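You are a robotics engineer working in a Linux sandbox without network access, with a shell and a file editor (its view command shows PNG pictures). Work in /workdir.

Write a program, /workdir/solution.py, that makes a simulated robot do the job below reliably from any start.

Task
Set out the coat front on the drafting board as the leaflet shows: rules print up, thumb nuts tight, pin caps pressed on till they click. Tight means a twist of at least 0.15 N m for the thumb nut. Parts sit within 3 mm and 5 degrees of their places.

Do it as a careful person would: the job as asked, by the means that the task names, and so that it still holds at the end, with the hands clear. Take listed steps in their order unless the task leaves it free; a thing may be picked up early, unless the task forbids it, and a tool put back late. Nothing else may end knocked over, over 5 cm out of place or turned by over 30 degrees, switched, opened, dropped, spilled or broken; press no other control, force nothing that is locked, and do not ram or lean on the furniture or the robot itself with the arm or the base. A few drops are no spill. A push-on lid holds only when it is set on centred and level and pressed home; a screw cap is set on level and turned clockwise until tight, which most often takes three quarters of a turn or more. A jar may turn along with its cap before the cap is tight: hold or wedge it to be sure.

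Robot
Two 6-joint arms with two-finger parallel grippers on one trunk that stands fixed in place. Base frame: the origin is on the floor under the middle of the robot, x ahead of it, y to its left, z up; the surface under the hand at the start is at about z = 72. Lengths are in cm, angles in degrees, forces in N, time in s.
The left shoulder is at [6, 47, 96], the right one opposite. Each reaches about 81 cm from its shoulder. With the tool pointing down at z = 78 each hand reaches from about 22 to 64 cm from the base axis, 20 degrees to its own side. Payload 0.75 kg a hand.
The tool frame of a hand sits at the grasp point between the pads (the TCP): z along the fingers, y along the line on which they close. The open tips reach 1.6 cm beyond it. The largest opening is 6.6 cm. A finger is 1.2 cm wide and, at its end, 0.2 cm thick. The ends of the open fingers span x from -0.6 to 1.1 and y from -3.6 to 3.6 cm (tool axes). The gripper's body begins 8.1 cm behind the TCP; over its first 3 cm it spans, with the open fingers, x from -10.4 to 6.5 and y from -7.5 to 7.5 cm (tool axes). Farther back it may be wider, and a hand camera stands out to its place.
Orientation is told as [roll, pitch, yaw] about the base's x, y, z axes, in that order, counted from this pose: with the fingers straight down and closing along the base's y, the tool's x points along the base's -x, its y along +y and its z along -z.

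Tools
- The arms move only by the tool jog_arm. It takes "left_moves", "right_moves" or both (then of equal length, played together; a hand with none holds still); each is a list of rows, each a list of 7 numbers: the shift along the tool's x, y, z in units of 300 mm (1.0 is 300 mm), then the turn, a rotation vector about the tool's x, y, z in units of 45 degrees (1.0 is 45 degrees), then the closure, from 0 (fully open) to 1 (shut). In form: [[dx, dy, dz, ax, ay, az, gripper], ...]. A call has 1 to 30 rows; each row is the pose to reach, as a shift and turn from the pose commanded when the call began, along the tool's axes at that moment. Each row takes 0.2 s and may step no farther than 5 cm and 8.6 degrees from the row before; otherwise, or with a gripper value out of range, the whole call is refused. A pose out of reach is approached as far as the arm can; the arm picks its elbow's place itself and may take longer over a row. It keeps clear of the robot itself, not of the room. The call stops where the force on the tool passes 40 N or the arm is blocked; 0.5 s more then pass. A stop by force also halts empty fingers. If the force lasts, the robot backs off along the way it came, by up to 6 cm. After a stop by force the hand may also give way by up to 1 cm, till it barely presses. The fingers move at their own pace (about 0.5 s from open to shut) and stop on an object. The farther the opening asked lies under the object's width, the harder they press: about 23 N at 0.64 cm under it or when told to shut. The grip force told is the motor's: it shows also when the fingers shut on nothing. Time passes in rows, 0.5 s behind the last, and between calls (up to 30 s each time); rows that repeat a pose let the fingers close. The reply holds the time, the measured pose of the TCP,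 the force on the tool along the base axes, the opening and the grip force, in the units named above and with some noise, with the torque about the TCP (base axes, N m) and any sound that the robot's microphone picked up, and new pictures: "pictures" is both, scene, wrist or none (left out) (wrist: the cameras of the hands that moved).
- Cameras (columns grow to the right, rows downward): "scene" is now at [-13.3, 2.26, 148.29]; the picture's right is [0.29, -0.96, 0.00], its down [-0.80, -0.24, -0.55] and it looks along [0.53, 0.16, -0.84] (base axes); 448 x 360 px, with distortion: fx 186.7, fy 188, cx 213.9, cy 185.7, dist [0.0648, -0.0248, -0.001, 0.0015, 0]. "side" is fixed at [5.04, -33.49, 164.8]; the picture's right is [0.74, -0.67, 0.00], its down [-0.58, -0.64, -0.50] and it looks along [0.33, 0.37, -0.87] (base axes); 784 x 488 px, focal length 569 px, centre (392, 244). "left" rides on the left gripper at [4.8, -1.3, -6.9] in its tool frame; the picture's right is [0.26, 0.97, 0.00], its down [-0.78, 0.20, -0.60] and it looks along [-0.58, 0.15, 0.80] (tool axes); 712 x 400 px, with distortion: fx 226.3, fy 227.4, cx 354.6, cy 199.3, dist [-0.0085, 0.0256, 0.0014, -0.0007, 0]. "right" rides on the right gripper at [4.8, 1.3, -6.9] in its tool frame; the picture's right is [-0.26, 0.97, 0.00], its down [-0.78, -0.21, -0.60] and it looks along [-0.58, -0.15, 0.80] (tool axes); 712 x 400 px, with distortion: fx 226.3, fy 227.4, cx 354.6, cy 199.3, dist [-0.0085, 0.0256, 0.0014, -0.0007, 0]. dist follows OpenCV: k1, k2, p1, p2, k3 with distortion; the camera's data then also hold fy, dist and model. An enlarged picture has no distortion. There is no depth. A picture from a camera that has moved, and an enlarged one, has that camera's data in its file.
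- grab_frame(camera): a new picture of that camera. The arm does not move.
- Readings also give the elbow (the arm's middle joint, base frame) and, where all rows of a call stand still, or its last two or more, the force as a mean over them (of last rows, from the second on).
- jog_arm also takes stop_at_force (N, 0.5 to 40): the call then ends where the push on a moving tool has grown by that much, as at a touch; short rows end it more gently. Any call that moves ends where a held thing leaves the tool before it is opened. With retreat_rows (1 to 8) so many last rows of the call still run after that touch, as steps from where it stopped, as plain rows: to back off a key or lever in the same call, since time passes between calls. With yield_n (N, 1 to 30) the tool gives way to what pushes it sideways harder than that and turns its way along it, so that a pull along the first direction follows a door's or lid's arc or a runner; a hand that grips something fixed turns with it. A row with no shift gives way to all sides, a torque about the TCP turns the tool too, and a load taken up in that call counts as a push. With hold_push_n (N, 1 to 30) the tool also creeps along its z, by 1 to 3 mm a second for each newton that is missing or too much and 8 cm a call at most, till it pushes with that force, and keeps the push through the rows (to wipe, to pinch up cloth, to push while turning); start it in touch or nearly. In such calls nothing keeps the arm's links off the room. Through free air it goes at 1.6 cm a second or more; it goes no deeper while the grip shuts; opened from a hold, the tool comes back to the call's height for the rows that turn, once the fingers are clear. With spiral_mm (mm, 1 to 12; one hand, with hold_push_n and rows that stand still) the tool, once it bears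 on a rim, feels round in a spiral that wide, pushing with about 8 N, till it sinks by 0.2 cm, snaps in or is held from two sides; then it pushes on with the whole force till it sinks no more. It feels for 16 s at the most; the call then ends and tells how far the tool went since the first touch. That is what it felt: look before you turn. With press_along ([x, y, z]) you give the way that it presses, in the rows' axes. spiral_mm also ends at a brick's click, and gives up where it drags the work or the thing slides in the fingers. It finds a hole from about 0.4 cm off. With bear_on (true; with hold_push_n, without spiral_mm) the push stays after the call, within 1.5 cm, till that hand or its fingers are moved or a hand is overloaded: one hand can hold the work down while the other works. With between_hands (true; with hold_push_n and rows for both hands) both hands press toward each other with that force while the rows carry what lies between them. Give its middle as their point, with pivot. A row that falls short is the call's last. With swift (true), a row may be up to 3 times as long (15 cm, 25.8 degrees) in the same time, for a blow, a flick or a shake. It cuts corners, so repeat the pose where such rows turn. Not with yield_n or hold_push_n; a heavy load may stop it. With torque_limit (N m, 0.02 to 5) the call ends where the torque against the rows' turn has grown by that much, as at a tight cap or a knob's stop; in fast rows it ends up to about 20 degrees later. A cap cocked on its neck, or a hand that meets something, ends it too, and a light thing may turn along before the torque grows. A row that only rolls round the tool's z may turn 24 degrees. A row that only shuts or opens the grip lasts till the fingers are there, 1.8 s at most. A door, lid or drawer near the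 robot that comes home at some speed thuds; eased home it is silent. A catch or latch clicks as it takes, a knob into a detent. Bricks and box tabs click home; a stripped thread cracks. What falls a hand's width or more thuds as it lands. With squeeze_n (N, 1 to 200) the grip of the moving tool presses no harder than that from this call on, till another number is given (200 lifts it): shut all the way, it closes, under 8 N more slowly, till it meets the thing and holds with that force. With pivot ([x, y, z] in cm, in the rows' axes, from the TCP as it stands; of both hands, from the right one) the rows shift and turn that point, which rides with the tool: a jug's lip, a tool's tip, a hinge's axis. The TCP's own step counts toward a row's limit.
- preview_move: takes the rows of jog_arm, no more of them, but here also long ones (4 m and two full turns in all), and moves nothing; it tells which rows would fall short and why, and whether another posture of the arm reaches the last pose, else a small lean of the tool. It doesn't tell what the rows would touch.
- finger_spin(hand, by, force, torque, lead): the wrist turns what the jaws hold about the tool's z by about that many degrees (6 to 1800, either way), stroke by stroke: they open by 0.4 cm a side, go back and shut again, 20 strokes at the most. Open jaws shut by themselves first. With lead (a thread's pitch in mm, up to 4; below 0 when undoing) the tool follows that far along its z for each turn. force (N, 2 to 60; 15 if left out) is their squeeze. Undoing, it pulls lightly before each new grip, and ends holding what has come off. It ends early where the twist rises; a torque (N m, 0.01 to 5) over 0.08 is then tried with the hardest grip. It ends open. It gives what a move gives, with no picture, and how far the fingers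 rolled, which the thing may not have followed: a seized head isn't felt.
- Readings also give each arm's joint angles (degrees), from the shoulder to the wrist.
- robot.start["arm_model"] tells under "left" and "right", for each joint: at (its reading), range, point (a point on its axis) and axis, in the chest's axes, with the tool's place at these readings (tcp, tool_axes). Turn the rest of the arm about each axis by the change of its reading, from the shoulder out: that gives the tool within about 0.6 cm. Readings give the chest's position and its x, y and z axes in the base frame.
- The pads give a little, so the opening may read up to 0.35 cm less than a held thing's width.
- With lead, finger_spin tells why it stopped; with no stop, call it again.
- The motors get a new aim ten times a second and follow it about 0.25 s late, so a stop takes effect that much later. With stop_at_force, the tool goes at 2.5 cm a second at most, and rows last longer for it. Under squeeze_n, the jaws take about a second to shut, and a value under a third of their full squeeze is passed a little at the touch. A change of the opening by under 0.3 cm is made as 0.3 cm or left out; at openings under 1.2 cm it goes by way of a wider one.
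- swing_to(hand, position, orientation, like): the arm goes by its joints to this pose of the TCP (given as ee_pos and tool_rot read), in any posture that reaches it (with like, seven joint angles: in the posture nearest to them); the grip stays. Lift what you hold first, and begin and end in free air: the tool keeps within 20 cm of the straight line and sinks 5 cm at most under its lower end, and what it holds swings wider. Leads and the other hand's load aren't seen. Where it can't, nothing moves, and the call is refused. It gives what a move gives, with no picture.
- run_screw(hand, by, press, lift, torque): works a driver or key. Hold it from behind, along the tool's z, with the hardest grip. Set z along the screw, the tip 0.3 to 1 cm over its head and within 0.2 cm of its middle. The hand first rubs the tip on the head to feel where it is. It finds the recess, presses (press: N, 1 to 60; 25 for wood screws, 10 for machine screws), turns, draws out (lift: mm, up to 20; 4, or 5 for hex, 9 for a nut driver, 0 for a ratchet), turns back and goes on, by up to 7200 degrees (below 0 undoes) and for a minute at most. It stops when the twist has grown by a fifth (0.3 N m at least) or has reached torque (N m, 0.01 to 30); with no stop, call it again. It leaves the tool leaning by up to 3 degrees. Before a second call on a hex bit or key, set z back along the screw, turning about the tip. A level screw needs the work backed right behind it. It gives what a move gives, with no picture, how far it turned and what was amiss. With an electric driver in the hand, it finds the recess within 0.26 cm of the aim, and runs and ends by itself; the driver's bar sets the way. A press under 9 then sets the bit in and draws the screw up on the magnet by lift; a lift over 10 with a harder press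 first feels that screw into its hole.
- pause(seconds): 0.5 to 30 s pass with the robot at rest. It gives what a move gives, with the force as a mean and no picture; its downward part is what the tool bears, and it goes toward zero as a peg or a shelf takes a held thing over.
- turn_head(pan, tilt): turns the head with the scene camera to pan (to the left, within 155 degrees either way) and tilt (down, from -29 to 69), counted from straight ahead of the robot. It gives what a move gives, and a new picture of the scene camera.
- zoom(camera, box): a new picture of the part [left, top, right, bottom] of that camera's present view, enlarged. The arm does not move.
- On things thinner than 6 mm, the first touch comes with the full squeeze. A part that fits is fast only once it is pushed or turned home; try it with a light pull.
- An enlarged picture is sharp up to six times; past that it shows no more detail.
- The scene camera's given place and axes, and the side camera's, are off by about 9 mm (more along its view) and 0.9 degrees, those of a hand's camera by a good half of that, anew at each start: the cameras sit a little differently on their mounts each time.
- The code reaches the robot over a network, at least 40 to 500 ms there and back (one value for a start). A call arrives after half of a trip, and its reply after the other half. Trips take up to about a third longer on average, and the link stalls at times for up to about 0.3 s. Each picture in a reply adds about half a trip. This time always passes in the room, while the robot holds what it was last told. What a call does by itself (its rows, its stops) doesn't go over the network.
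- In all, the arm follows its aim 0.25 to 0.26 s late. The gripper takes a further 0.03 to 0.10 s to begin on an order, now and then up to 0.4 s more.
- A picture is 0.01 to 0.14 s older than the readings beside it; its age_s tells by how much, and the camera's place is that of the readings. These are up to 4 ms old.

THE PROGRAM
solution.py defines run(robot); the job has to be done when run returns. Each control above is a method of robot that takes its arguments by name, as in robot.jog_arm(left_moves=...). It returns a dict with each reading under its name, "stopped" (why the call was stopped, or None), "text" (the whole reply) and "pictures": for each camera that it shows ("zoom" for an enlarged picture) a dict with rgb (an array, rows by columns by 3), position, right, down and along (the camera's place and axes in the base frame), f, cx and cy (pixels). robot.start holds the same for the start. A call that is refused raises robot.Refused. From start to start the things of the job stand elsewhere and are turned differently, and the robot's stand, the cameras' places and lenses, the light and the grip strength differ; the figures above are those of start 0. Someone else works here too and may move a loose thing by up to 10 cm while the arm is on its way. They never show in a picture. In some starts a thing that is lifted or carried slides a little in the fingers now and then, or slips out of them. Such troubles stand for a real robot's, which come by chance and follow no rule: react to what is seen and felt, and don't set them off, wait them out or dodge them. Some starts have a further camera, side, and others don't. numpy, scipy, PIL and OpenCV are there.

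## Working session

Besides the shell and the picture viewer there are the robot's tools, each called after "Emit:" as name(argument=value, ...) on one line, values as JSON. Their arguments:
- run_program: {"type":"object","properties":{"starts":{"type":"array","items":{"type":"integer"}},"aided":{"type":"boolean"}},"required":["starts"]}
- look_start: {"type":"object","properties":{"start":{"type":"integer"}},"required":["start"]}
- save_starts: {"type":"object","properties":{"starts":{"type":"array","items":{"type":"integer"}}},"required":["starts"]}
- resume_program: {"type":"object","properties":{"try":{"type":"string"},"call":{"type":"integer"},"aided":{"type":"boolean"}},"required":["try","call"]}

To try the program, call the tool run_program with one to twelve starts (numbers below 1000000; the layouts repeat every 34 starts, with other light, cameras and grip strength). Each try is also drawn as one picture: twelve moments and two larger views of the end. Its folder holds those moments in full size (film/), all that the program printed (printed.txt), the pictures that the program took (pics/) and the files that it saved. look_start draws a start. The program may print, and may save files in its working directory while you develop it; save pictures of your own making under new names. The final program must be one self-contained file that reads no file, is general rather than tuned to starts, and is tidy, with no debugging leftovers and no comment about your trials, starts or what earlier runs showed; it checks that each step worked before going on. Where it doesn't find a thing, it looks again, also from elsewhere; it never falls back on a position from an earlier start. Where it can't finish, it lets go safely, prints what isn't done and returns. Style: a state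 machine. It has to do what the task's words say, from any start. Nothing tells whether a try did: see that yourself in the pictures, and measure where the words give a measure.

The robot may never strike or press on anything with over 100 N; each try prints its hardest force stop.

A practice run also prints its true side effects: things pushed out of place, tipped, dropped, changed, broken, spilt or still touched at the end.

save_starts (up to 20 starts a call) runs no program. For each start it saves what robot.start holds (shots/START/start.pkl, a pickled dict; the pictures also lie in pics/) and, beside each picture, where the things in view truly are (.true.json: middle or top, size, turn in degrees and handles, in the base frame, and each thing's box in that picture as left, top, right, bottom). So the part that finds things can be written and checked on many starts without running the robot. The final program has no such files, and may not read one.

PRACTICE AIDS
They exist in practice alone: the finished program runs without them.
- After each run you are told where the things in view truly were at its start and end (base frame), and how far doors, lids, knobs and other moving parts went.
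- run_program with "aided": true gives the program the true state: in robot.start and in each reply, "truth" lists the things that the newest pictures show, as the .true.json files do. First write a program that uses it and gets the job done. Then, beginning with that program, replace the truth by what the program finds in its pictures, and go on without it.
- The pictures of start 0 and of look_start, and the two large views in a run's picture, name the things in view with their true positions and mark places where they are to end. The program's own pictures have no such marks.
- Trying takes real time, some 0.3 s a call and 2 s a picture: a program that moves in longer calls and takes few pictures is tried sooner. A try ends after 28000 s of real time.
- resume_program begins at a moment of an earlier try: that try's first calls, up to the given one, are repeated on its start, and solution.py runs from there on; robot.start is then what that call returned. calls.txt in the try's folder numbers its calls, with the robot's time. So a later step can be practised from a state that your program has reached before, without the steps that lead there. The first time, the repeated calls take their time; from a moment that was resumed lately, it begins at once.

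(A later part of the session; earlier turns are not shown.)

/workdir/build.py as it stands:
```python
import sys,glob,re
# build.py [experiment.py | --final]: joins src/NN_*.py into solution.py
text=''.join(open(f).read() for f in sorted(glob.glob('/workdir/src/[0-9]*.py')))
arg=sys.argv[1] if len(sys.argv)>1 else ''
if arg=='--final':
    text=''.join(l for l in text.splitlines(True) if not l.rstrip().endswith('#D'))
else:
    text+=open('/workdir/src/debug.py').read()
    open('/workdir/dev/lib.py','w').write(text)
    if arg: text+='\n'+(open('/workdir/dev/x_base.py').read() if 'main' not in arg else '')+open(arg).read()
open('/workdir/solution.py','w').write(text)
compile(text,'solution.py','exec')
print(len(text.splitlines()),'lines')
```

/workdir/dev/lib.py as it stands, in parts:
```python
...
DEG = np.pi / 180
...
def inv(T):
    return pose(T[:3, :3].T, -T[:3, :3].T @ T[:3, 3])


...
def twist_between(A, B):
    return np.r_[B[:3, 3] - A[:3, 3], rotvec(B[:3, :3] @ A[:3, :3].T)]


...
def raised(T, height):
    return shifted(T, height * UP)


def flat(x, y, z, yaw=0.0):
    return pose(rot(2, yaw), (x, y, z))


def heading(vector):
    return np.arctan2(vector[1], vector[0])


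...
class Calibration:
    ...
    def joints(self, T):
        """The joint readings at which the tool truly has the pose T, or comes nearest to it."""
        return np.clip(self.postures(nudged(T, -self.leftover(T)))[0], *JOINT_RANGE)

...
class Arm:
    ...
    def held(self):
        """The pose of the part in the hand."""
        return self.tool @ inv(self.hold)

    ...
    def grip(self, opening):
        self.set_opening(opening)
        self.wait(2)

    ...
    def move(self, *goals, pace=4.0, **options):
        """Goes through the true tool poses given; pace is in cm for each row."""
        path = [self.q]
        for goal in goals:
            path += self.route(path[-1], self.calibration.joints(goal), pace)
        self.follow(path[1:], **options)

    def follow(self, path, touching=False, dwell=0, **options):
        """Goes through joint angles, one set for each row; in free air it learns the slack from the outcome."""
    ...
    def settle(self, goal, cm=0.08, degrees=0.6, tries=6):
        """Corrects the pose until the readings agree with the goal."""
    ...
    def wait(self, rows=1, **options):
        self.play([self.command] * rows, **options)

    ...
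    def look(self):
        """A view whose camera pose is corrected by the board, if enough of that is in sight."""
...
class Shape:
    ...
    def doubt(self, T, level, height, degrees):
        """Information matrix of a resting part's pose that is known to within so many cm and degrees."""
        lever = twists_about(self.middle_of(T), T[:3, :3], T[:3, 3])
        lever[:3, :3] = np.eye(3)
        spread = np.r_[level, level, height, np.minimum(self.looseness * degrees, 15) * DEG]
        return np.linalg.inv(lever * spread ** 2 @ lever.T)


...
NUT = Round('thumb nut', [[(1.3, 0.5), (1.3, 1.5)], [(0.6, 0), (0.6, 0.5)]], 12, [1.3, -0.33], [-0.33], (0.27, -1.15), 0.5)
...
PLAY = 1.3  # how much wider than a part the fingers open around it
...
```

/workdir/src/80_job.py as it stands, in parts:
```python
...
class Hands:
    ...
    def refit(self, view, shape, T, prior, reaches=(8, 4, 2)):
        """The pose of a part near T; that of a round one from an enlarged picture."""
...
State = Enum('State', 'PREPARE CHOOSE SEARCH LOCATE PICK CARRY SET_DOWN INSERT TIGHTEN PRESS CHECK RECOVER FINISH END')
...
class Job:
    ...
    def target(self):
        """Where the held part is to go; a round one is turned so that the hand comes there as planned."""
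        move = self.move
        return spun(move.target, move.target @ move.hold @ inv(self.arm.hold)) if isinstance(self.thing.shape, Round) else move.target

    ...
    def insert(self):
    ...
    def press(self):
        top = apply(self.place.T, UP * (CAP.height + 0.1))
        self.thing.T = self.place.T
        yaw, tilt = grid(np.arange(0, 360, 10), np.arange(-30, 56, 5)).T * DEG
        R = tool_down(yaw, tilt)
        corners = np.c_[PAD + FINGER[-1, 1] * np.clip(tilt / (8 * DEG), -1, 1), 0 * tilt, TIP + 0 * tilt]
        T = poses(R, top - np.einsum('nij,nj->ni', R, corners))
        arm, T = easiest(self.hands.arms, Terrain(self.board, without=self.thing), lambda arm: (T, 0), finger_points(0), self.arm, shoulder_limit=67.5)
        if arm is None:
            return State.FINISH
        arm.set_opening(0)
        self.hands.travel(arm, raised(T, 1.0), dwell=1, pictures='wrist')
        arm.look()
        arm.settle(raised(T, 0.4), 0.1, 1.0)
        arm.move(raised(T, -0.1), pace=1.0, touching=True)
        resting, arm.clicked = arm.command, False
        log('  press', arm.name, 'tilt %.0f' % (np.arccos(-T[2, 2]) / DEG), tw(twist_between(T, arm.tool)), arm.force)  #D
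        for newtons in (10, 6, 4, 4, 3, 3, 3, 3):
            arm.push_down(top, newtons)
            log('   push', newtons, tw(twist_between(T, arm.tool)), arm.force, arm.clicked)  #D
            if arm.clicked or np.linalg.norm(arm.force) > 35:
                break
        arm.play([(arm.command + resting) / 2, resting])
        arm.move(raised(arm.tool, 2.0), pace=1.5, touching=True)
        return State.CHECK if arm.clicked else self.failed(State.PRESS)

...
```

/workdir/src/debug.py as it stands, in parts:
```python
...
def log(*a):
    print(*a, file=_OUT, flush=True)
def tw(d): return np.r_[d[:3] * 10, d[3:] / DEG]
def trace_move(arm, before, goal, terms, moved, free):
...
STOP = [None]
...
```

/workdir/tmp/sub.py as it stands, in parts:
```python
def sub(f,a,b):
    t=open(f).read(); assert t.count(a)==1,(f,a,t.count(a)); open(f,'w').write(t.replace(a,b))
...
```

```bash
cd /workdir && grep -E "turn " runs/029_start0/out.txt | cut -c1-200; ./lg 029_start0 "INSERT|CHECK|!!|plan"
```

```text
  turn 0 65 [ 0.09 -0.71  5.72 -0.39 -0.18  0.44] [-9.9  3.5  3.5] [0.0, -0.12, 0.18] 2.44 lead5 0.59 
  turn 0 122 [-0.37 -0.74  5.55 -0.09 -0.23  0.02] [-7.2  3.9  2.4] [-0.15, 0.02, 0.13] 2.44 lead5 0.52 
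  turn 0 180 [-0.75 -0.81  5.3   0.01 -0.01 -0.09] [10.8 -5.5 -3.9] [0.07, 0.13, 0.14] 2.42 lead5 0.43 
  turn 1 245 [-0.53 -0.55  4.32 -0.3   0.13  0.24] [-12.    5.    0.4] [-0.02, -0.16, 0.11] 2.42 lead5 0.33 
  turn 1 302 [-0.84 -0.26  4.22 -0.24  0.15  0.23] [-4.8  1.9  1.4] [0.01, 0.07, 0.16] 2.42 lead5 0.35 
  turn 1 360 [-0.8  -0.09  4.2   0.05  0.08  0.1 ] [11.4 -6.4  0.4] [0.09, 0.21, 0.12] 2.42 lead5 0.52 
  turn 2 425 [ 0.28 -0.53  3.42 -0.39 -0.18  0.53] [-9.5  2.9  0.7] [-0.04, -0.15, 0.16] 2.39 lead5 0.52 
  turn 2 482 [-0.33 -0.95  3.37  0.15 -0.07  0.23] [-11.8   6.    0.4] [-0.15, -0.06, 0.2] 2.39 lead5 0.77 
  turn 2 540 [-1.15 -1.26  3.17 -0.14  0.15  0.3 ] [ 8.7 -5.   1. ] [0.07, 0.24, 0.19] 2.34 lead5 0.53 
  turn 3 605 [ 1.17 -0.48  5.02 -0.3  -0.08  0.74] [-10.1   3.1   0.3] [-0.12, -0.23, 0.25] 2.34 lead5 0.68 
  turn 3 662 [ 0.13 -1.66  4.65 -0.1  -0.24  0.32] [-6.9  3.3  1.7] [-0.07, 0.01, 0.11] 2.34 lead5 0.71 
  turn 3 720 [-1.25 -1.81  4.38 -0.01  0.21  0.11] [ 7.9 -4.8 -1.7] [-0.31, -0.18, 0.22] 2.34 lead5 0.45 
  turn 4 785 [ 1.11 -0.48  3.53 -0.21 -0.18  1.13] [-4.4  1.8  1.8] [-0.23, 0.16, 0.22] 2.34 lead5 1.07 
  turn 4 842 [ 0.35 -2.01  3.45  0.01 -0.05  0.43] [-10.    4.4  -0.7] [-0.2, -0.32, 0.21] 2.34 lead5 0.70 
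  turn 4 900 [-1.39 -1.86  3.09 -0.09  0.03  0.1 ] [ 4.7 -2.2  0.7] [-0.18, -0.03, 0.21] 2.34 lead5 0.32 
  turn 5 965 [-0.62 -0.53  2.93 -0.21  0.13  0.44] [-7.4  2.2  2.2] [0.28, 0.17, 0.1] 2.31 lead5 0.51 
  turn 5 1022 [-0.76 -0.26  2.74  0.06  0.24  0.33] [-6.   3.6  1.1] [-0.07, -0.11, 0.19] 2.31 lead5 0.59 
  turn 5 1080 [-0.77 -0.21  2.48 -0.01  0.21  0.4 ] [10.9 -4.5 -1. ] [-0.21, -0.01, 0.17] 2.31 lead5 0.60 
  turn 6 1145 [-0.43 -0.89  2.02 -0.31  0.12  0.64] [-12.2   4.9   2. ] [0.04, -0.11, 0.1] 2.31 lead5 0.54 
  turn 6 1202 [-0.65 -0.68  2.02 -0.24  0.15  0.32] [-2.6  1.2  1.8] [0.06, 0.04, 0.17] 2.31 lead5 0.27 
  turn 6 1260 [-0.76 -0.47  1.87 -0.14  0.16  0.2 ] [ 9.4 -4.7  0. ] [-0.08, -0.08, 0.19] 2.31 lead5 0.23 
  turn 7 1325 [ 0.98 -0.65  2.12 -0.21  0.13  0.74] [-10.3   4.   -0.4] [-0.18, -0.29, 0.14] 2.34 lead5 0.58 
  turn 7 1382 [ 0.22 -1.77  2.15 -0.1  -0.24  0.21] [-8.2  3.8  0.2] [-0.14, -0.33, 0.15] 2.34 lead5 0.49 
  turn 7 1440 [-1.27 -1.62  1.68 -0.01  0.21  0.2 ] [ 1.8 -0.5 -0.4] [-0.3, -0.14, 0.19] 2.34 lead5 0.40 
  turn 8 1505 [ 0.08 -0.42  1.63 -0.3  -0.18  0.72] [-10.7   3.1   1. ] [-0.17, -0.21, 0.12] 2.34 lead5 0.60 
  turn 8 1562 [-0.42 -0.7   1.56  0.06 -0.12  0.32] [-10.9   4.6   1.6] [-0.15, -0.2, 0.19] 2.34 lead5 0.59 
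  turn 8 1620 [-0.7  -0.82  1.12 -0.13 -0.29  0.59] [ 6.4 -3.4 -0.6] [-0.29, -0.06, 0.2] 2.34 lead5 0.79 
  turn 9 1685 [-1.12 -0.29 -0.17 -0.11  0.34  0.23] [-10.5   3.6   1. ] [0.18, -0.18, 0.14] 2.31 lead5 0.40 
  turn 9 1742 [-0.93 -0.05 -0.24  0.12  0.17 -0.08] [-10.1   5.8   1.8] [-0.14, -0.24, 0.19] 2.31 lead5 0.37 
  turn 9 1800 [-0.91  0.05 -0.2  -0.01 -0.01  0.49] [ 7.8 -3.7 -8.5] [-0.31, -0.23, 0.23] 2.31 lead5 0.89 
  turn 10 1865 [ 0.02 -0.43  0.22 -0.4  -0.07  0.22] [-8.9  3.3  1.4] [0.31, 0.17, 0.12] 2.34 lead5 0.23 
  turn 10 1922 [-0.48 -1.01 -0.26 -0.22 -0.07  0.21] [-4.3  1.1  0.3] [-0.18, -0.15, 0.19] 2.34 lead5 0.48 
  turn 10 1980 [-1.19 -0.76 -0.49 -0.   -0.01  0.09] [10.2 -5.4 -1.2] [-0.33, -0.2, 0.19] 2.34 lead5 0.56 
  turn 11 2045 [-0.48 -0.25 -0.37 -0.41 -0.07  0.52] [-11.    4.5   0.1] [-0.29, -0.2, 0.21] 2.31 lead5 0.54 
  turn 11 2102 [-1.1  -0.37 -0.56 -0.14 -0.01  0.21] [-7.2  3.6  1.4] [-0.08, -0.29, 0.22] 2.31 lead5 0.51 
  turn 11 2160 [-1.38  0.26 -0.83 -0.29  0.1   0.58] [ 5.3 -4.   0.3] [-0.08, -0.13, 0.42] 2.31 lead5 0.63 
  turn 12 2225 [ 3.87 -0.04  1.43 -0.69 -0.72  1.81] [-7.5  2.1 -0.1] [-0.11, -0.15, 0.52] 2.44 lead5 1.42 
CHECK long rule 0.83 [-0.52  0.87 -0.16 -0.4   0.86 -0.15 -0.21  0.84 -0.15  0.03  0.82 -0.14]
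plan left final [37.03 12.01 74.  ] tilts [0, 0] hold [-1.48  0.    1.55] sweep 0 [1.89 0.95 0.94 0.  ]
== checkpoint call 209 t 366.2 INSERT 1 long rule
  INSERT long rule 0 True off 0.25 height 2.80 of 1.80 [1.5  1.77 2.23 2.8 ]
  INSERT long rule 1 True off 0.49 height 0.72 of 1.80 [0.72 0.59 0.38 0.12]
  INSERT long rule 2 True off 0.09 height 1.28 of 1.80 [1.28 1.23 1.16 1.07]
== CHECK call 250 t 403.1
CHECK long rule 0.92 [ 0.45 -0.11  0.43  0.35 -0.11  0.15  0.18 -0.09 -0.31 -0.03 -0.08 -0.89]
plan left final [44.67 24.37 74.5 ] tilts [5, 5] hold [-2.59  0.    1.57] sweep 0 [1.07 0.18 0.9  0.  ]
== checkpoint call 260 t 428.9 INSERT 2 top rule
  INSERT top rule 0 True off 0.11 height 0.61 of 1.30 [-0.07  0.25  0.61]
== CHECK call 277 t 444.9
CHECK top rule 0.96 [ 0.04  0.46 -0.47 -0.02 -0.19 -0.61 -0.08 -0.93 -0.77]
plan right transfer [41.14 -0.92 74.  ] tilts [0, 0] hold [-1.71  0.    1.55] sweep 0 [3.58 0.1  0.19 3.29]
plan left final [43.65 13.02 74.5 ] tilts [0, 0] hold [1.71 0.   1.55] sweep 0 [0.32 0.23 0.09 0.  ]
== checkpoint call 316 t 516.2 INSERT 3 chest rule
  INSERT chest rule 0 True off 0.08 height 0.08 of 1.30 [-0.06  0.08]
== CHECK call 331 t 529.6
CHECK chest rule 0.83 [ 0.32 -0.58 -0.76  0.26 -1.33 -1.67]
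plan right final [42.82  3.86 74.5 ] tilts [20, 20] hold [-3.29  0.    1.76] sweep 0 [1.99 0.79 1.2  0.  ]
== checkpoint call 348 t 563.2 INSERT 4 waist rule
  INSERT waist rule 0 True off 0.31 height 1.11 of 1.30 [1.11 0.15]
  INSERT waist rule 1 True off 0.16 height 1.83 of 1.30 [1.22 1.83]
  INSERT waist rule 2 True off 0.14 height 1.74 of 1.30 [1.18 1.74]
  INSERT waist rule 3 True off 0.09 height 2.02 of 1.30 [2.02 2.  ]
!! FAILED in INSERT waist rule
plan right final [42.82  3.86 74.5 ] tilts [20, 20] hold [-2.89  0.    1.54] sweep 0 [2.78 1.15 1.63 0.  ]
== checkpoint call 424 t 651.5 INSERT 4 waist rule
  INSERT waist rule 0 True off 0.08 height 0.03 of 1.30 [-0.04  0.03]
== CHECK call 440 t 666.2
CHECK waist rule 0.89 [ 0.51 -1.14 -3.02  0.58 -0.17 -1.02]
plan right final [42.34 -1.52 74.5 ] tilts [0, 0] hold [-1.71  0.    1.55] sweep 0 [0.27 0.1  0.17 0.  ]
== checkpoint call 457 t 704.2 INSERT 5 pocket rule
  INSERT pocket rule 0 True off 0.14 height 0.06 of 1.30 [ 0.06 -0.04]
== CHECK call 471 t 717.1
CHECK pocket rule 0.87 [ 0.75  1.84 -0.09  0.68  1.17 -0.7 ]
plan left final [47.18 13.81 75.  ] tilts [5, 5] hold [-2.54  0.    1.57] sweep 0 [1.47 1.09 0.38 0.  ]
== checkpoint call 485 t 748.3 INSERT 6 lapel rule
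  INSERT lapel rule 0 True off 0.23 height 0.40 of 1.30 [0.2 0.4]
== CHECK call 502 t 764.9
CHECK lapel rule 0.99 [-1.23  0.35 -0.36 -0.26  0.55 -0.92]
plan right transfer [40.15  3.81 75.  ] tilts [5, 5] hold [-0.33 -3.19  1.62] sweep 0 [3.79 0.26 0.21 3.32]
plan left final [37.69 19.28 75.  ] tilts [0, 0] hold [ 0.84 -2.77  1.55] sweep 0 [0.31 0.21 0.1  0.  ]
== checkpoint call 544 t 841.2 INSERT 7 armhole template
  INSERT armhole template 0 True off 0.11 height -0.02 of 1.30 [-0.02 -0.18]
== CHECK call 558 t 853.3
CHECK armhole template 0.94 [ 0.41 -0.28 -0.92  0.01 -0.24  0.09]
plan right transfer [32.15 -3.11 74.  ] tilts [0, 0] hold [0.33 0.   2.25] sweep 30 [3.71 0.   0.   3.71]
plan left final [51.15 23.79 75.  ] tilts [0, 0] hold [0.33 0.   2.25] sweep 180 [0.71 0.01 0.7  0.  ]
== checkpoint call 603 t 917.6 INSERT 8 thumb nut
  INSERT thumb nut 0 True off 0.04 height 0.59 of 0.80 [0.59]
!! MISHAP stopped in row 8 (left hand): the held thing left the tool; the commanded pose is now the measured one
!! FAILED in TIGHTEN thumb nut
plan left final [51.15 23.79 75.  ] tilts [0, 0] hold [0.33 0.   2.25] sweep 180 [0.89 0.19 0.7  0.  ]
!! MISHAP stopped in row 14 (left hand): the held thing left the tool; the commanded pose is now the measured one
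!! FAILED in CARRY thumb nut
plan left final [51.15 23.79 75.  ] tilts [0, 0] hold [0.33 0.   2.25] sweep 180 [0.7 0.  0.7 0. ]
!! MISHAP stopped in row 13 (left hand): the held thing left the tool; the commanded pose is now the measured one
!! FAILED in CARRY thumb nut
    if self.move: log('plan', self.move.arm.name, 'final' if self.move.final else 'transfer', self.move.target[:3, 3], 'tilts', [round(np.arccos(-(T @ self.move.hold)[2, 2]) /
```

```bash
cd /workdir && grep -n -A45 "turn 12 2225" runs/029_start0/out.txt | cut -c1-200; grep -n -B3 -A25 "held thing left" runs/029_start0/text.txt | head -120 | cut -c1-260
```

```text
651:  turn 12 2225 [ 3.87 -0.04  1.43 -0.69 -0.72  1.81] [-7.5  2.1 -0.1] [-0.11, -0.15, 0.52] 2.44 lead5 1.42 
652-!! MISHAP stopped in row 8 (left hand): the held thing left the tool; the commanded pose is now the measured one
653-!! FAILED in TIGHTEN thumb nut
654-== RECOVER call 693 t 1114.1
655-== checkpoint call 696 t 1117.4 CHOOSE 8 thumb nut
656-== LOCATE call 696 t 1117.4
657-147 thumb nut examine 0.96 -> 0.95 [50.54 24.23 75.9 ] lean 1
658-148 thumb nut locate 0.95 1.00 [50.52 24.22 74.99] [-6.59  4.6  -5.73 -0.56  0.5  12.67]
659-plan left final [51.15 23.79 75.  ] tilts [0, 0] hold [0.33 0.   2.25] sweep 180 [0.89 0.19 0.7  0.  ]
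660-== checkpoint call 699 t 1120.2 PICK 8 thumb nut
661-149 thumb nut refit 0.91 1.00 [-0.49 -0.    0.2   0.07  0.04 -0.02]
662-  down [-0.1   0.22 -0.41 -0.07 -0.06  0.11] [-4.4  1.4  2.7]
663-  shut [-0.11 -0.18 -0.52 -0.21 -0.11  0.2 ] [-5.9  2.3  2.3] 2.34
664-== CARRY call 705 t 1127.7
665-!! MISHAP stopped in row 14 (left hand): the held thing left the tool; the commanded pose is now the measured one
666-!! FAILED in CARRY thumb nut
667-== RECOVER call 706 t 1131.5
668-== checkpoint call 709 t 1134.9 CHOOSE 8 thumb nut
669-== checkpoint call 709 t 1134.9 SEARCH 8 thumb nut
670-150 search [50.5  24.17 74.  ] ['thumb nut']
671-151 search [50.5  24.17 74.  ] ['thumb nut']
672-152 thumb nut examine 0.95 -> 0.88 [48.95 25.2  75.89] lean 0
673-  scan thumb nut 0.88 1.00 [48.96 25.18 75.98]
674-153 thumb nut examine 0.51 -> 0.30 [70.71 25.76 74.8 ] lean 80
675-  scan thumb nut 0.30 1.00 [70.46 25.67 74.78]
676-154 thumb nut examine 0.58 -> 0.44 [68.09 25.82 75.82] lean 75
677-  scan thumb nut 0.44 1.00 [68.13 25.77 75.87]
678-== checkpoint call 715 t 1142.9 CHOOSE 8 thumb nut
679-== LOCATE call 715 t 1142.9
680-155 thumb nut examine 0.96 -> 0.89 [48.93 25.21 75.87] lean 5
681-156 thumb nut locate 0.89 1.00 [49.01 25.27 74.93] [ 0.49  0.91 -0.52  3.22 -3.36 -0.02]
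682-plan left final [51.15 23.79 75.  ] tilts [0, 0] hold [0.33 0.   2.25] sweep 180 [0.7 0.  0.7 0. ]
683-== checkpoint call 717 t 1145.3 PICK 8 thumb nut
684-157 thumb nut refit 0.92 1.00 [-0.28 -0.19  0.44  0.08  0.01  0.29]
685-  down [ 0.06  0.32 -0.54  0.08  0.    0.22] [-7.4  3.   2.9]
686-  shut [-0.16 -0.47 -0.66 -0.11  0.08  0.12] [-6.8  2.8  3.7] 2.34
687-== CARRY call 725 t 1154.2
688-!! MISHAP stopped in row 13 (left hand): the held thing left the tool; the commanded pose is now the measured one
689-!! FAILED in CARRY thumb nut
690-== RECOVER call 726 t 1157.7
691-== checkpoint call 729 t 1161.1 CHOOSE 8 thumb nut
692-== checkpoint call 729 t 1161.1 SEARCH 8 thumb nut
693-158 search [50.33 24.56 74.  ] ['thumb nut']
694-159 thumb nut examine 0.53 -> 0.95 [47.77 25.95 76.74] lean 0
695-  scan thumb nut 0.95 1.00 [47.61 25.91 76.02]
696-160 thumb nut examine 0.44 -> 0.20 [51.96 28.08 75.49] lean 85
14271-chest position: [0.01, -0.0, 95.99]
14272-chest axes: [[1.0, 0.0, -0.0002], [0.0, 1.0, 0.0001], [0.0002, -0.0001, 1.0]]
14273-head pan, tilt: [10.0, 52.1]
14274:stopped in row 8 (left hand): the held thing left the tool; the commanded pose is now the measured one
14275-#694 jog_arm {'left_moves': (2, [0.0, 0.0, 0.0, 0.0, 0.0, 0.0, 0.803])}
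14276-time: 1115.2
14277-left_ee_pos: [50.73, 23.19, 77.77]
14278-left_tool_rot: [-1.3, -1.8, -54.8]
14279-left_contact_force: [-2.9, 2.6, 0.7]
14280-left_mean force: [-2.47, 0.87, 0.21]
14281-left_ft_torque: [-0.04, -0.11, 0.01]
14282-left_opening: 1.3
14283-left_grasp_force: 0.2
14284-left_joint angles: [27.3, 43.4, 0.0, 78.8, 2.3, 56.9, -28.8]
14285-left_elbow: [28.21, 35.6, 113.71]
14286-right_ee_pos: [28.58, -49.72, 99.51]
14287-right_tool_rot: [-2.6, 0.5, -0.2]
14288-right_contact_force: [-0.3, 0.2, 0.6]
14289-right_mean force: [0.3, 0.14, -0.06]
14290-right_ft_torque: [-0.02, 0.0, 0.02]
14291-right_opening: 6.58
14292-right_grasp_force: 0.2
14293-right_joint angles: [-4.6, -23.4, 0.0, 125.8, -2.7, 78.0, -3.9]
14294-right_elbow: [-0.4, -46.51, 125.9]
14295-left joints allow a turn about the tool's z of: [140.0, -200.0]
14296-chest position: [0.0, 0.01, 95.99]
14297-chest axes: [[1.0, 0.0, 0.0], [0.0, 1.0, 0.0], [0.0, 0.0, 1.0]]
14298-head pan, tilt: [10.0, 52.1]
14299-#695 jog_arm {'left_moves': (4, [-0.0166, 0.0017, -0.1598, -0.0091, -0.0211, 0.0036, 0.803])}
--
14521-chest position: [0.0, 0.01, 95.99]
14522-chest axes: [[1.0, 0.0, 0.0], [0.0, 1.0, 0.0], [0.0, 0.0, 1.0]]
14523-head pan, tilt: [10.0, 52.1]
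14524:stopped in row 14 (left hand): the held thing left the tool; the commanded pose is now the measured one
14525-#707 jog_arm {'left_moves': (2, [0.0, 0.0, 0.0, 0.0, 0.0, 0.0, 0.803])}
14526-time: 1132.7
14527-left_ee_pos: [49.74, 25.25, 78.11]
14528-left_tool_rot: [2.0, 2.2, 48.2]
14529-left_contact_force: [-6.6, 3.2, -0.2]
14530-left_mean force: [-1.13, 0.42, 0.15]
14531-left_ft_torque: [-0.09, -0.1, 0.0]
14532-left_opening: 1.3
14533-left_grasp_force: 0.0
14534-left_joint angles: [25.8, 42.0, 0.0, 80.8, 1.8, 59.7, 73.0]
14535-left_elbow: [28.11, 36.3, 114.31]
14536-right_ee_pos: [28.58, -49.72, 99.51]
14537-right_tool_rot: [-2.6, 0.5, -0.2]
14538-right_contact_force: [0.6, 0.2, -0.7]
14539-right_mean force: [-0.09, -0.18, -0.35]
14540-right_ft_torque: [0.02, -0.01, -0.01]
14541-right_opening: 6.58
14542-right_grasp_force: 0.1
14543-right_joint angles: [-4.6, -23.4, 0.0, 125.8, -2.7, 78.0, -3.9]
14544-right_elbow: [-0.4, -46.51, 125.9]
14545-left joints allow a turn about the tool's z of: [240.0, -100.0]
14546-chest position: [0.0, 0.01, 95.99]
14547-chest axes: [[1.0, 0.0, 0.0], [0.0, 1.0, 0.0], [0.0, 0.0, 1.0]]
14548-head pan, tilt: [10.0, 52.1]
14549-#708 jog_arm {'left_moves': (4, [0.0043, -0.0055, -0.1588, 0.0173, -0.0027, 0.0043, 0.803])}
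--
14865-chest position: [0.0, 0.01, 95.99]
14866-chest axes: [[1.0, 0.0, 0.0], [0.0, 1.0, 0.0], [0.0, 0.0, 1.0]]
14867-head pan, tilt: [10.0, 52.1]
14868:stopped in row 13 (left hand): the held thing left the tool; the commanded pose is now the measured one
14869-#727 jog_arm {'left_moves': (2, [0.0, 0.0, 0.0, 0.0, 0.0, 0.0, 0.803])}
14870-time: 1158.9
14871-left_ee_pos: [49.6, 25.53, 79.04]
14872-left_tool_rot: [0.4, 1.8, 42.7]
14873-left_contact_force: [-0.9, -0.1, 0.4]
14874-left_mean force: [-0.13, -0.42, -0.44]
14875-left_ft_torque: [0.0, -0.13, 0.09]
14876-left_opening: 1.3
14877-left_grasp_force: 0.0
14878-left_joint angles: [25.6, 39.8, 0.0, 83.0, 1.8, 58.3, 67.3]
14879-left_elbow: [27.39, 36.7, 115.21]
14880-right_ee_pos: [28.58, -49.72, 99.51]
14881-right_tool_rot: [-2.6, 0.5, -0.2]
14882-right_contact_force: [-1.0, 0.0, -0.6]
14883-right_mean force: [0.28, 0.01, 0.24]
14884-right_ft_torque: [0.01, 0.0, 0.0]
14885-right_opening: 6.58
14886-right_grasp_force: 0.0
14887-right_joint angles: [-4.6, -23.4, 0.0, 125.8, -2.7, 78.0, -3.9]
14888-right_elbow: [-0.4, -46.51, 125.9]
14889-left joints allow a turn about the tool's z of: [240.0, -100.0]
14890-chest position: [0.0, 0.01, 95.99]
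14891-chest axes: [[1.0, 0.0, 0.0], [0.0, 1.0, 0.0], [0.0, 0.0, 1.0]]
14892-head pan, tilt: [10.0, 52.1]
14893-#728 jog_arm {'left_moves': (4, [0.0011, -0.0106, -0.1595, 0.0222, -0.0068, 0.0038, 0.803])}
```

```bash
cd /workdir && ./lg 029_start0 "TIGHTEN"; ls runs; grep -l finger_spin runs/*/text.txt; sed -n 675,695p runs/029_start0/calls.txt | cut -c1-150
```

```text
== checkpoint call 614 t 926.0 TIGHTEN 8 thumb nut
!! FAILED in TIGHTEN thumb nut
002_start1
004_start0
005_start0
006_start11
007_start0
007_start7
008_start7
009_start7
010_start1
011_start15
012_start0
012_start7
013_start11
013_start19
013_start2
013_start21
013_start28
013_start3
013_start4
013_start8
014_start0
014_start2
014_start3
015_start0
015_start2
016_start0
017_start0
018_start0
019_start0
020_start0
021_start0
022_start0
023_start0
024_start0
025_start0
026_start0
027_start0
028_start0
028_start7
029_start0
029_start14
029_start7
runs/017_start0/text.txt
675 1070.7 s jog_arm
676 1071.7 s jog_arm
677 1077.5 s jog_arm
678 1078.7 s jog_arm
679 1081.0 s jog_arm
680 1083.4 s jog_arm
681 1085.6 s jog_arm
682 1086.8 s jog_arm
683 1092.5 s jog_arm
684 1093.7 s jog_arm
685 1096.1 s jog_arm
686 1098.2 s jog_arm
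687 1100.5 s jog_arm
688 1101.7 s jog_arm
689 1107.5 s jog_arm
690 1108.3 s jog_arm
691 1109.5 s jog_arm
692 1111.8 s jog_arm
693 1114.1 s jog_arm
694 1115.2 s jog_arm
695 1116.6 s jog_arm
```

```bash
cd /workdir && grep -A22 finger_spin runs/017_start0/text.txt | grep -vE "right_|chest|elbow|head pan" | cut -c1-300 | head -70; sed -n 1,30p runs/029_start0/printed.txt | cut -c1-300; ls runs/029_start0
```

```text
#132 finger_spin {'hand': 'right', 'by': 360, 'force': 20, 'torque': 0.25, 'lead': 1.0}
time: 344.2
left_ee_pos: [29.5, 50.56, 100.79]
left_tool_rot: [-1.8, -1.0, 2.9]
left_contact_force: [0.3, 0.0, -0.2]
left_ft_torque: [-0.01, -0.04, 0.02]
left_opening: 3.2
left_grasp_force: 0.0
left_joint angles: [-10.2, -22.6, 0.0, 122.6, 1.9, 79.3, -7.7]
fingers rolled: 143.0
strokes: 5
--
#134 finger_spin {'hand': 'right', 'by': 360, 'force': 20, 'torque': 0.25, 'lead': 1.0}
time: 366.0
left_ee_pos: [29.5, 50.56, 100.8]
left_tool_rot: [-1.8, -1.0, 2.9]
left_contact_force: [-0.5, -0.2, 0.3]
left_ft_torque: [-0.01, -0.03, 0.01]
left_opening: 3.2
left_grasp_force: 0.1
left_joint angles: [-10.2, -22.6, 0.0, 122.6, 1.9, 79.3, -7.8]
fingers rolled: 3.0
strokes: 3
--
#136 finger_spin {'hand': 'right', 'by': 360, 'force': 20, 'torque': 0.25, 'lead': 1.0}
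time: 388.9
left_ee_pos: [29.5, 50.57, 100.8]
left_tool_rot: [-1.8, -1.0, 2.9]
left_contact_force: [0.4, -0.5, -0.1]
left_ft_torque: [0.02, -0.02, -0.01]
left_opening: 3.2
left_grasp_force: 0.1
left_joint angles: [-10.2, -22.6, 0.0, 122.6, 1.9, 79.3, -7.8]
fingers rolled: 3.0
strokes: 3
solution.py:1569: RuntimeWarning: invalid value encountered in arccos
  if self.move: log('plan', self.move.arm.name, 'final' if self.move.final else 'transfer', self.move.target[:3, 3], 'tilts', [round(np.arccos(-(T @ self.move.hold)[2, 2]) / DEG) for T in (self.move.source, self.move.target)], 'hold', self.move.hold[:3, 3], 'sweep', round(self.move.sweep / DEG), np.
~^^
  File "solution.py", line 1569, in locate
    if self.move: log('plan', self.move.arm.name, 'final' if self.move.final else 'transfer', self.move.target[:3, 3], 'tilts', [round(np.arccos(-(T @ self.move.hold)[2, 2]) / DEG) for T in (self.move.source, self.move.target)], 'hold', self.move.hold[:3, 3], 'sweep', round(self.move.sweep / DEG), n
                                                                                                                                 ~~~~~^^^^^^^^^^^^^^^^^^^^^^^^^^^^^^^^^^^^^^^^^^^^^^
ValueError: cannot convert float NaN to integer

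calls.txt
ck
film
film.png
moves.pkl
out.txt
pics
printed.txt
solution.py
text.txt
v
```

```bash
cd /workdir && cat tmp/sub.py && python3 - <<'EOF'
import sys; sys.path.insert(0,'tmp')
from sub import *
sub('src/80_job.py', "round(np.arccos(-(T @ self.move.hold)[2, 2]) / DEG)", "lean(T @ self.move.hold)")
sub('src/80_job.py', "'tilt %.0f' % (np.arccos(-T[2, 2]) / DEG)", "'tilt', lean(T)")
sub('src/debug.py', "def tw(d)", "def lean(T): return round(np.arccos(np.clip(-T[2, 2], -1, 1)) / DEG)\ndef tw(d)")
EOF
cat > dev/b_main.py <<'EOF'
def tighten(self):
    arm, sweep = self.arm, self.move.sweep
    start, hold = self.target(), arm.hold
    total = 0
    def at(height, angle): return arm.calibration.joints(raised(start, height) @ flat(0, 0, 0, angle) @ hold)
    stops = 0
    for stroke in range(30):
        height = arm.held[2, 3] - start[2, 3]
        angles = np.linspace(0, -sweep, int(sweep / ((7.5 if total < 1700 else 4) * DEG)) + 2)
        stopped = False
        for part in np.array_split(angles[1:], int(np.ceil(len(angles) / 30))):
            try:
                arm.follow([at(height - 0.15 * (stroke == 0) + angle * 0.1 / 2 / np.pi, angle) for angle in part], touching=True, torque_limit=0.15)
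            except Mishap as m:
                log('  turn stop', m); stopped = True
            M = inv(start) @ arm.held
            done = -((heading(M[:2, 0]) - 0.3) % -(2 * np.pi) + 0.3)
            log('  turn', stroke, round(total + done / DEG), M[:3, 3] * 10, arm.force, arm.reply[arm.name + '_ft_torque'], arm.opening, arm.reply.get('heard') or '')
            if stopped: break
        if stopped:
            stops += 1
            for k in range(8 if stops == 1 else 0):
                arm.follow([at(M[2, 3], -done - (k + 1) * 2 * DEG)], touching=True, dwell=2)
                N = inv(start) @ arm.held
                log('  turn   more', round(-heading(N[:2, 0]) / DEG, 1), N[:3, 3] * 10, arm.force, arm.reply[arm.name + '_ft_torque'], arm.opening, arm.reply.get('heard') or '')
        total += done / DEG
        height = arm.held[2, 3] - start[2, 3]
        arm.load = None
        arm.grip(NUT.width + PLAY)
        arm.wait(pictures='wrist')
        view = arm.look()
        fit = self.hands.refit(view, NUT, raised(start, max(0, 0.55 - total / 3600)) @ flat(0, 0, 0, -done), NUT.doubt(start, 0.15, 0.3, 1.5))
        log('  turn   seen', '%.2f' % fit.merit, tw(twist_between(start, fit.T)), 'board', view.board_fit.seen, view.board_fit.agreeing, tw(twist_between(self.board.T, view.board_fit.T)))
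        if stops >= 3 or total > 3000:
            break
        arm.follow([at(height, angle) for angle in np.linspace(-done, 0, int(done / (7.5 * DEG)) + 2)[1:]])
        arm.settle(raised(start, max(0, 0.55 - total / 3600)) @ hold, 0.12, 1.0, 3)
        arm.grip(0)
    arm.move(raised(arm.tool, 2.5), pace=2.0, touching=True)
    return State.CHECK
Job.tighten = tighten
STOP[0] = lambda job: job.state.name == 'CHOOSE' and job.places[8].thing or job.state.name in ('RECOVER', 'SEARCH')
EOF
python3 build.py dev/b_main.py
```

```text
def sub(f,a,b):
    t=open(f).read(); assert t.count(a)==1,(f,a,t.count(a)); open(f,'w').write(t.replace(a,b))
def cut(f,a,b,new):
    t=open(f).read(); i=t.index(a); j=t.index(b,i+1) if b else len(t); open(f,'w').write(t[:i]+new+t[j:])
1877 lines
```

Emit:
resume_program(try="029_start0", call=614)

```text
start 0: the program ran to its end; ended at 1200 s after 120 calls; force stops 0; side effects: none; picture: runs/030_start0/film.png
truly, at the start (base frame, cm): drafting board middle [42.4, 11.6, 74.2], turned 85.0 degrees; long drafting rule middle [44.5, 51.7, 73.8], turned -2.0 degrees; long drafting rule middle [44.2, 46.5, 73.8], turned -2.0 degrees; top line rule middle [43.8, 36.1, 73.8], turned -2.0 degrees; chest line rule middle [51.0, -16.0, 73.8], turned 0.0 degrees; waist line rule middle [51.0, -11.0, 73.8], turned 0.0 degrees; pocket line rule middle [51.0, -21.0, 73.8], turned 0.0 degrees; lapel rule middle [44.0, 41.3, 73.8], turned -2.0 degrees; armhole template middle [51.6, -28.1, 73.8], turned 0.0 degrees; button peg middle [30.1, -31.7, 74.3], turned 168.0 degrees; button peg middle [27.5, -17.6, 73.5], turned 36.0 degrees; thumb nut middle [39.5, -11.5, 73.5], turned 90.0 degrees; thumb nut middle [39.5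, -17.5, 73.5], turned 90.0 degrees; thumb nut middle [39.5, -23.5, 73.5], turned 90.0 degrees; thumb nut middle [40.9, -28.7, 73.5], turned -175.0 degrees; pin cap middle [34.8, -10.9, 73.6], turned 90.0 degrees
truly, at the end (base frame, cm): drafting board middle [42.4, 11.6, 74.2], turned 85.0 degrees; long drafting rule middle [36.0, 12.6, 74.2], turned 85.0 degrees; long drafting rule middle [48.9, 11.5, 74.2], turned 85.0 degrees; top line rule middle [43.6, 25.0, 74.7], turned 175.0 degrees; chest line rule middle [42.6, 13.6, 74.7], turned 175.0 degrees; waist line rule middle [41.8, 4.5, 74.7], turned -5.0 degrees; pocket line rule middle [41.3, -0.8, 74.7], turned -5.0 degrees; lapel rule middle [46.1, 14.5, 75.2], turned -78.0 degrees; armhole template middle [38.2, 19.8, 75.2], turned 85.0 degrees; button peg middle [30.2, -31.5, 74.3], turned 168.0 degrees; button peg middle [27.5, -17.6, 73.5], turned 36.0 degrees; thumb nut middle [50.1, 24.4, 75.7], turned -99.0 degrees; thumb nut middle [39.6, -17.3, 73.5], turned 90.0 degrees; thumb nut middle [39.6, -23.3, 73.5], turned 90.0 degrees; thumb nut middle [41.0, -28.5, 73.5], turned -175.0 degrees; pin cap middle [34.8, -10.7, 73.6], turned 90.0 degrees
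Not done: 3 x thumb nut, 5 x pin cap, 2 x button peg
```

```bash
cd /workdir && ./lg 030_start0 "turn|CHECK|!!" 90
```

```text
  turn 0 180 [0.63 0.65 5.3 ] [ 9.1 -4.6 -1.3] [0.02, 0.06, 0.21] 2.42 
  turn   seen 0.89 [ -0.05   0.08   5.4   -0.01   0.04 178.82] board 297 273 [ 0.2   0.   -0.36 -0.03 -0.    0.01]
  turn 1 360 [1.14 0.91 4.78] [ 0.9  0.5 -1.1] [-0.18, -0.19, 0.16] 2.39 
  turn   seen 0.93 [ -0.02   0.1    4.95   0.11   0.05 176.2 ] board 301 275 [-0.38  0.27 -0.31 -0.02 -0.07 -0.03]
  turn 2 540 [0.36 0.2  4.73] [12.1 -5.5 -3.6] [0.12, 0.25, 0.13] 2.34 
  turn   seen 0.92 [ -0.06   0.11   4.42   0.02   0.07 170.6 ] board 299 280 [-0.1  -0.26  0.18 -0.03  0.03  0.04]
  turn 3 720 [0.64 0.32 4.57] [ 7.6 -3.1 -4.8] [0.04, -0.13, 0.11] 2.31 
  turn   seen 0.91 [ -0.04   0.11   3.97   0.09   0.01 169.54] board 302 276 [ 0.13 -0.06  0.06 -0.03 -0.02  0.02]
  turn 4 900 [0.86 0.43 3.08] [ 4.8 -2.3 -2.3] [-0.19, -0.11, 0.2] 2.31 
  turn   seen 0.92 [ -0.03   0.09   3.37  -0.07   0.08 169.39] board 302 280 [-0.07  0.09 -0.03  0.01 -0.01  0.02]
  turn 5 1080 [ 0.26 -0.22  3.27] [ 2.8 -0.8 -1.1] [-0.18, -0.22, 0.13] 2.31 
  turn   seen 0.88 [ -0.09   0.12   3.02   0.08  -0.01 169.47] board 302 277 [ 0.01  0.23  0.01 -0.02 -0.01 -0.  ]
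  turn 6 1259 [1.21 1.26 2.47] [12.4 -5.8 -0.1] [-0.18, 0.15, 0.18] 2.34 
  turn   seen 0.91 [ -0.13   0.1    2.4   -0.05   0.06 169.55] board 302 272 [ 0.28 -0.01 -0.03  0.01  0.04  0.06]
  turn 7 1439 [1.7  0.97 0.82] [-0.3  0.7 -5.6] [-0.21, -0.34, 0.17] 2.34 
  turn   seen 0.91 [ -0.12   0.14   1.94   0.04   0.03 169.36] board 300 278 [-0.19 -0.03  0.04 -0.   -0.    0.  ]
  turn 8 1619 [1.28 1.26 1.69] [ 2.2 -1.   0.1] [-0.04, -0.41, 0.1] 2.34 
  turn   seen 0.91 [ -0.1    0.12   1.43  -0.04   0.06 169.24] board 299 277 [-0.1  -0.08  0.06  0.01  0.01  0.01]
  turn 9 1799 [1.21 1.09 1.35] [-0.7 -0.1 -2.5] [-0.22, -0.35, 0.2] 2.34 
  turn   seen 0.89 [ -0.09   0.09   0.96   0.01   0.09 169.44] board 300 272 [ 0.12  0.04 -0.02 -0.   -0.    0.02]
  turn 10 1888 [1.11 0.38 0.75] [-10.1   3.    0.3] [-0.24, -0.25, 0.15] 2.31 
  turn 10 1979 [0.92 0.3  0.16] [10.5 -4.7 -3.4] [0.15, 0.14, 0.19] 2.31 
  turn   seen 0.92 [ -0.11   0.12   0.48  -0.09   0.04 169.39] board 294 270 [-0.03 -0.02  0.08 -0.01  0.03 -0.02]
  turn 11 2068 [ 1.05  0.3  -0.15] [-4.6  2.   3.1] [0.13, -0.01, 0.16] 2.31 
  turn 11 2157 [ 0.73  0.12 -0.45] [ 6.6 -3.6 -5. ] [-0.02, 0.2, 0.49] 2.31 
  turn   seen 0.89 [ -0.11   0.12   0.05   0.02  -0.01 171.27] board 296 276 [-0.01 -0.11 -0.16  0.01 -0.03  0.02]
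  turn stop stopped in row 3 (left hand): the torque grew by the amount asked; the commanded pose is now the measured one
  turn 12 2160 [ 0.83  0.24 -0.49] [ 0.8  0.4 -0.3] [-0.07, 0.01, -0.42] 2.34 
  turn   more 2.6 [ 0.75  0.24 -0.57] [-4.1  1.   1.3] [-0.14, 0.07, 0.44] 2.31 
  turn   more 4.6 [ 0.86  0.53 -0.57] [-1.6 -1.   1.3] [0.14, 0.06, 0.37] 2.31 
  turn   more 6.4 [ 1.14  0.9  -0.39] [-12.5   3.7   0.8] [-0.1, -0.21, 0.4] 2.34 
  turn   more 8.5 [ 1.27  1.18 -0.39] [-5.6  0.3  0.8] [0.03, 0.12, 0.49] 2.34 
  turn   more 10.3 [ 1.47  1.36 -0.4 ] [-1.6 -1.6  1. ] [0.06, 0.15, 0.47] 2.37 
  turn   more 12.8 [ 1.62  1.66 -0.6 ] [-5.7  0.5  4.6] [-0.07, 0.04, 0.42] 2.39 
  turn   more 14.6 [ 1.95  1.77 -0.49] [ 7.1 -5.8  0. ] [-0.17, 0.11, 0.51] 2.42 
  turn   more 16.6 [ 2.26  1.96 -0.59] [-9.9  2.2  4.4] [-0.08, -0.05, 0.47] 2.42 
  turn   seen 0.81 [-0.04 -0.09 -0.17  0.02 -0.04 12.88] board 82 73 [ 0.32 -0.37 -0.01  0.08  0.28  0.43]
  turn stop stopped in row 4 (left hand): the torque grew by the amount asked; the commanded pose is now the measured one
  turn 13 2168 [0.4  0.81 2.08] [-1.3  1.3  0.2] [0.01, -0.09, -0.23] 2.34 
  turn   seen 0.92 [ -0.07  -0.11  -0.14  -0.07  -0.05 -17.23] board 87 79 [0.83 0.12 0.47 0.04 0.31 0.34]
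  turn stop stopped in row 4 (left hand): the torque grew by the amount asked; the commanded pose is now the measured one
  turn 14 2177 [0.22 0.25 0.27] [ 2.8 -1.4  0.2] [0.13, 0.01, -0.14] 2.34 
  turn   seen 0.92 [ -0.01  -0.08  -0.18  -0.07  -0.17 -17.54] board 85 76 [ 0.3  -0.22 -0.17  0.05  0.24  0.3 ]
== CHECK call 729 t 1190.8
CHECK thumb nut 0.82 [ 0.19 -0.11  0.17]
```

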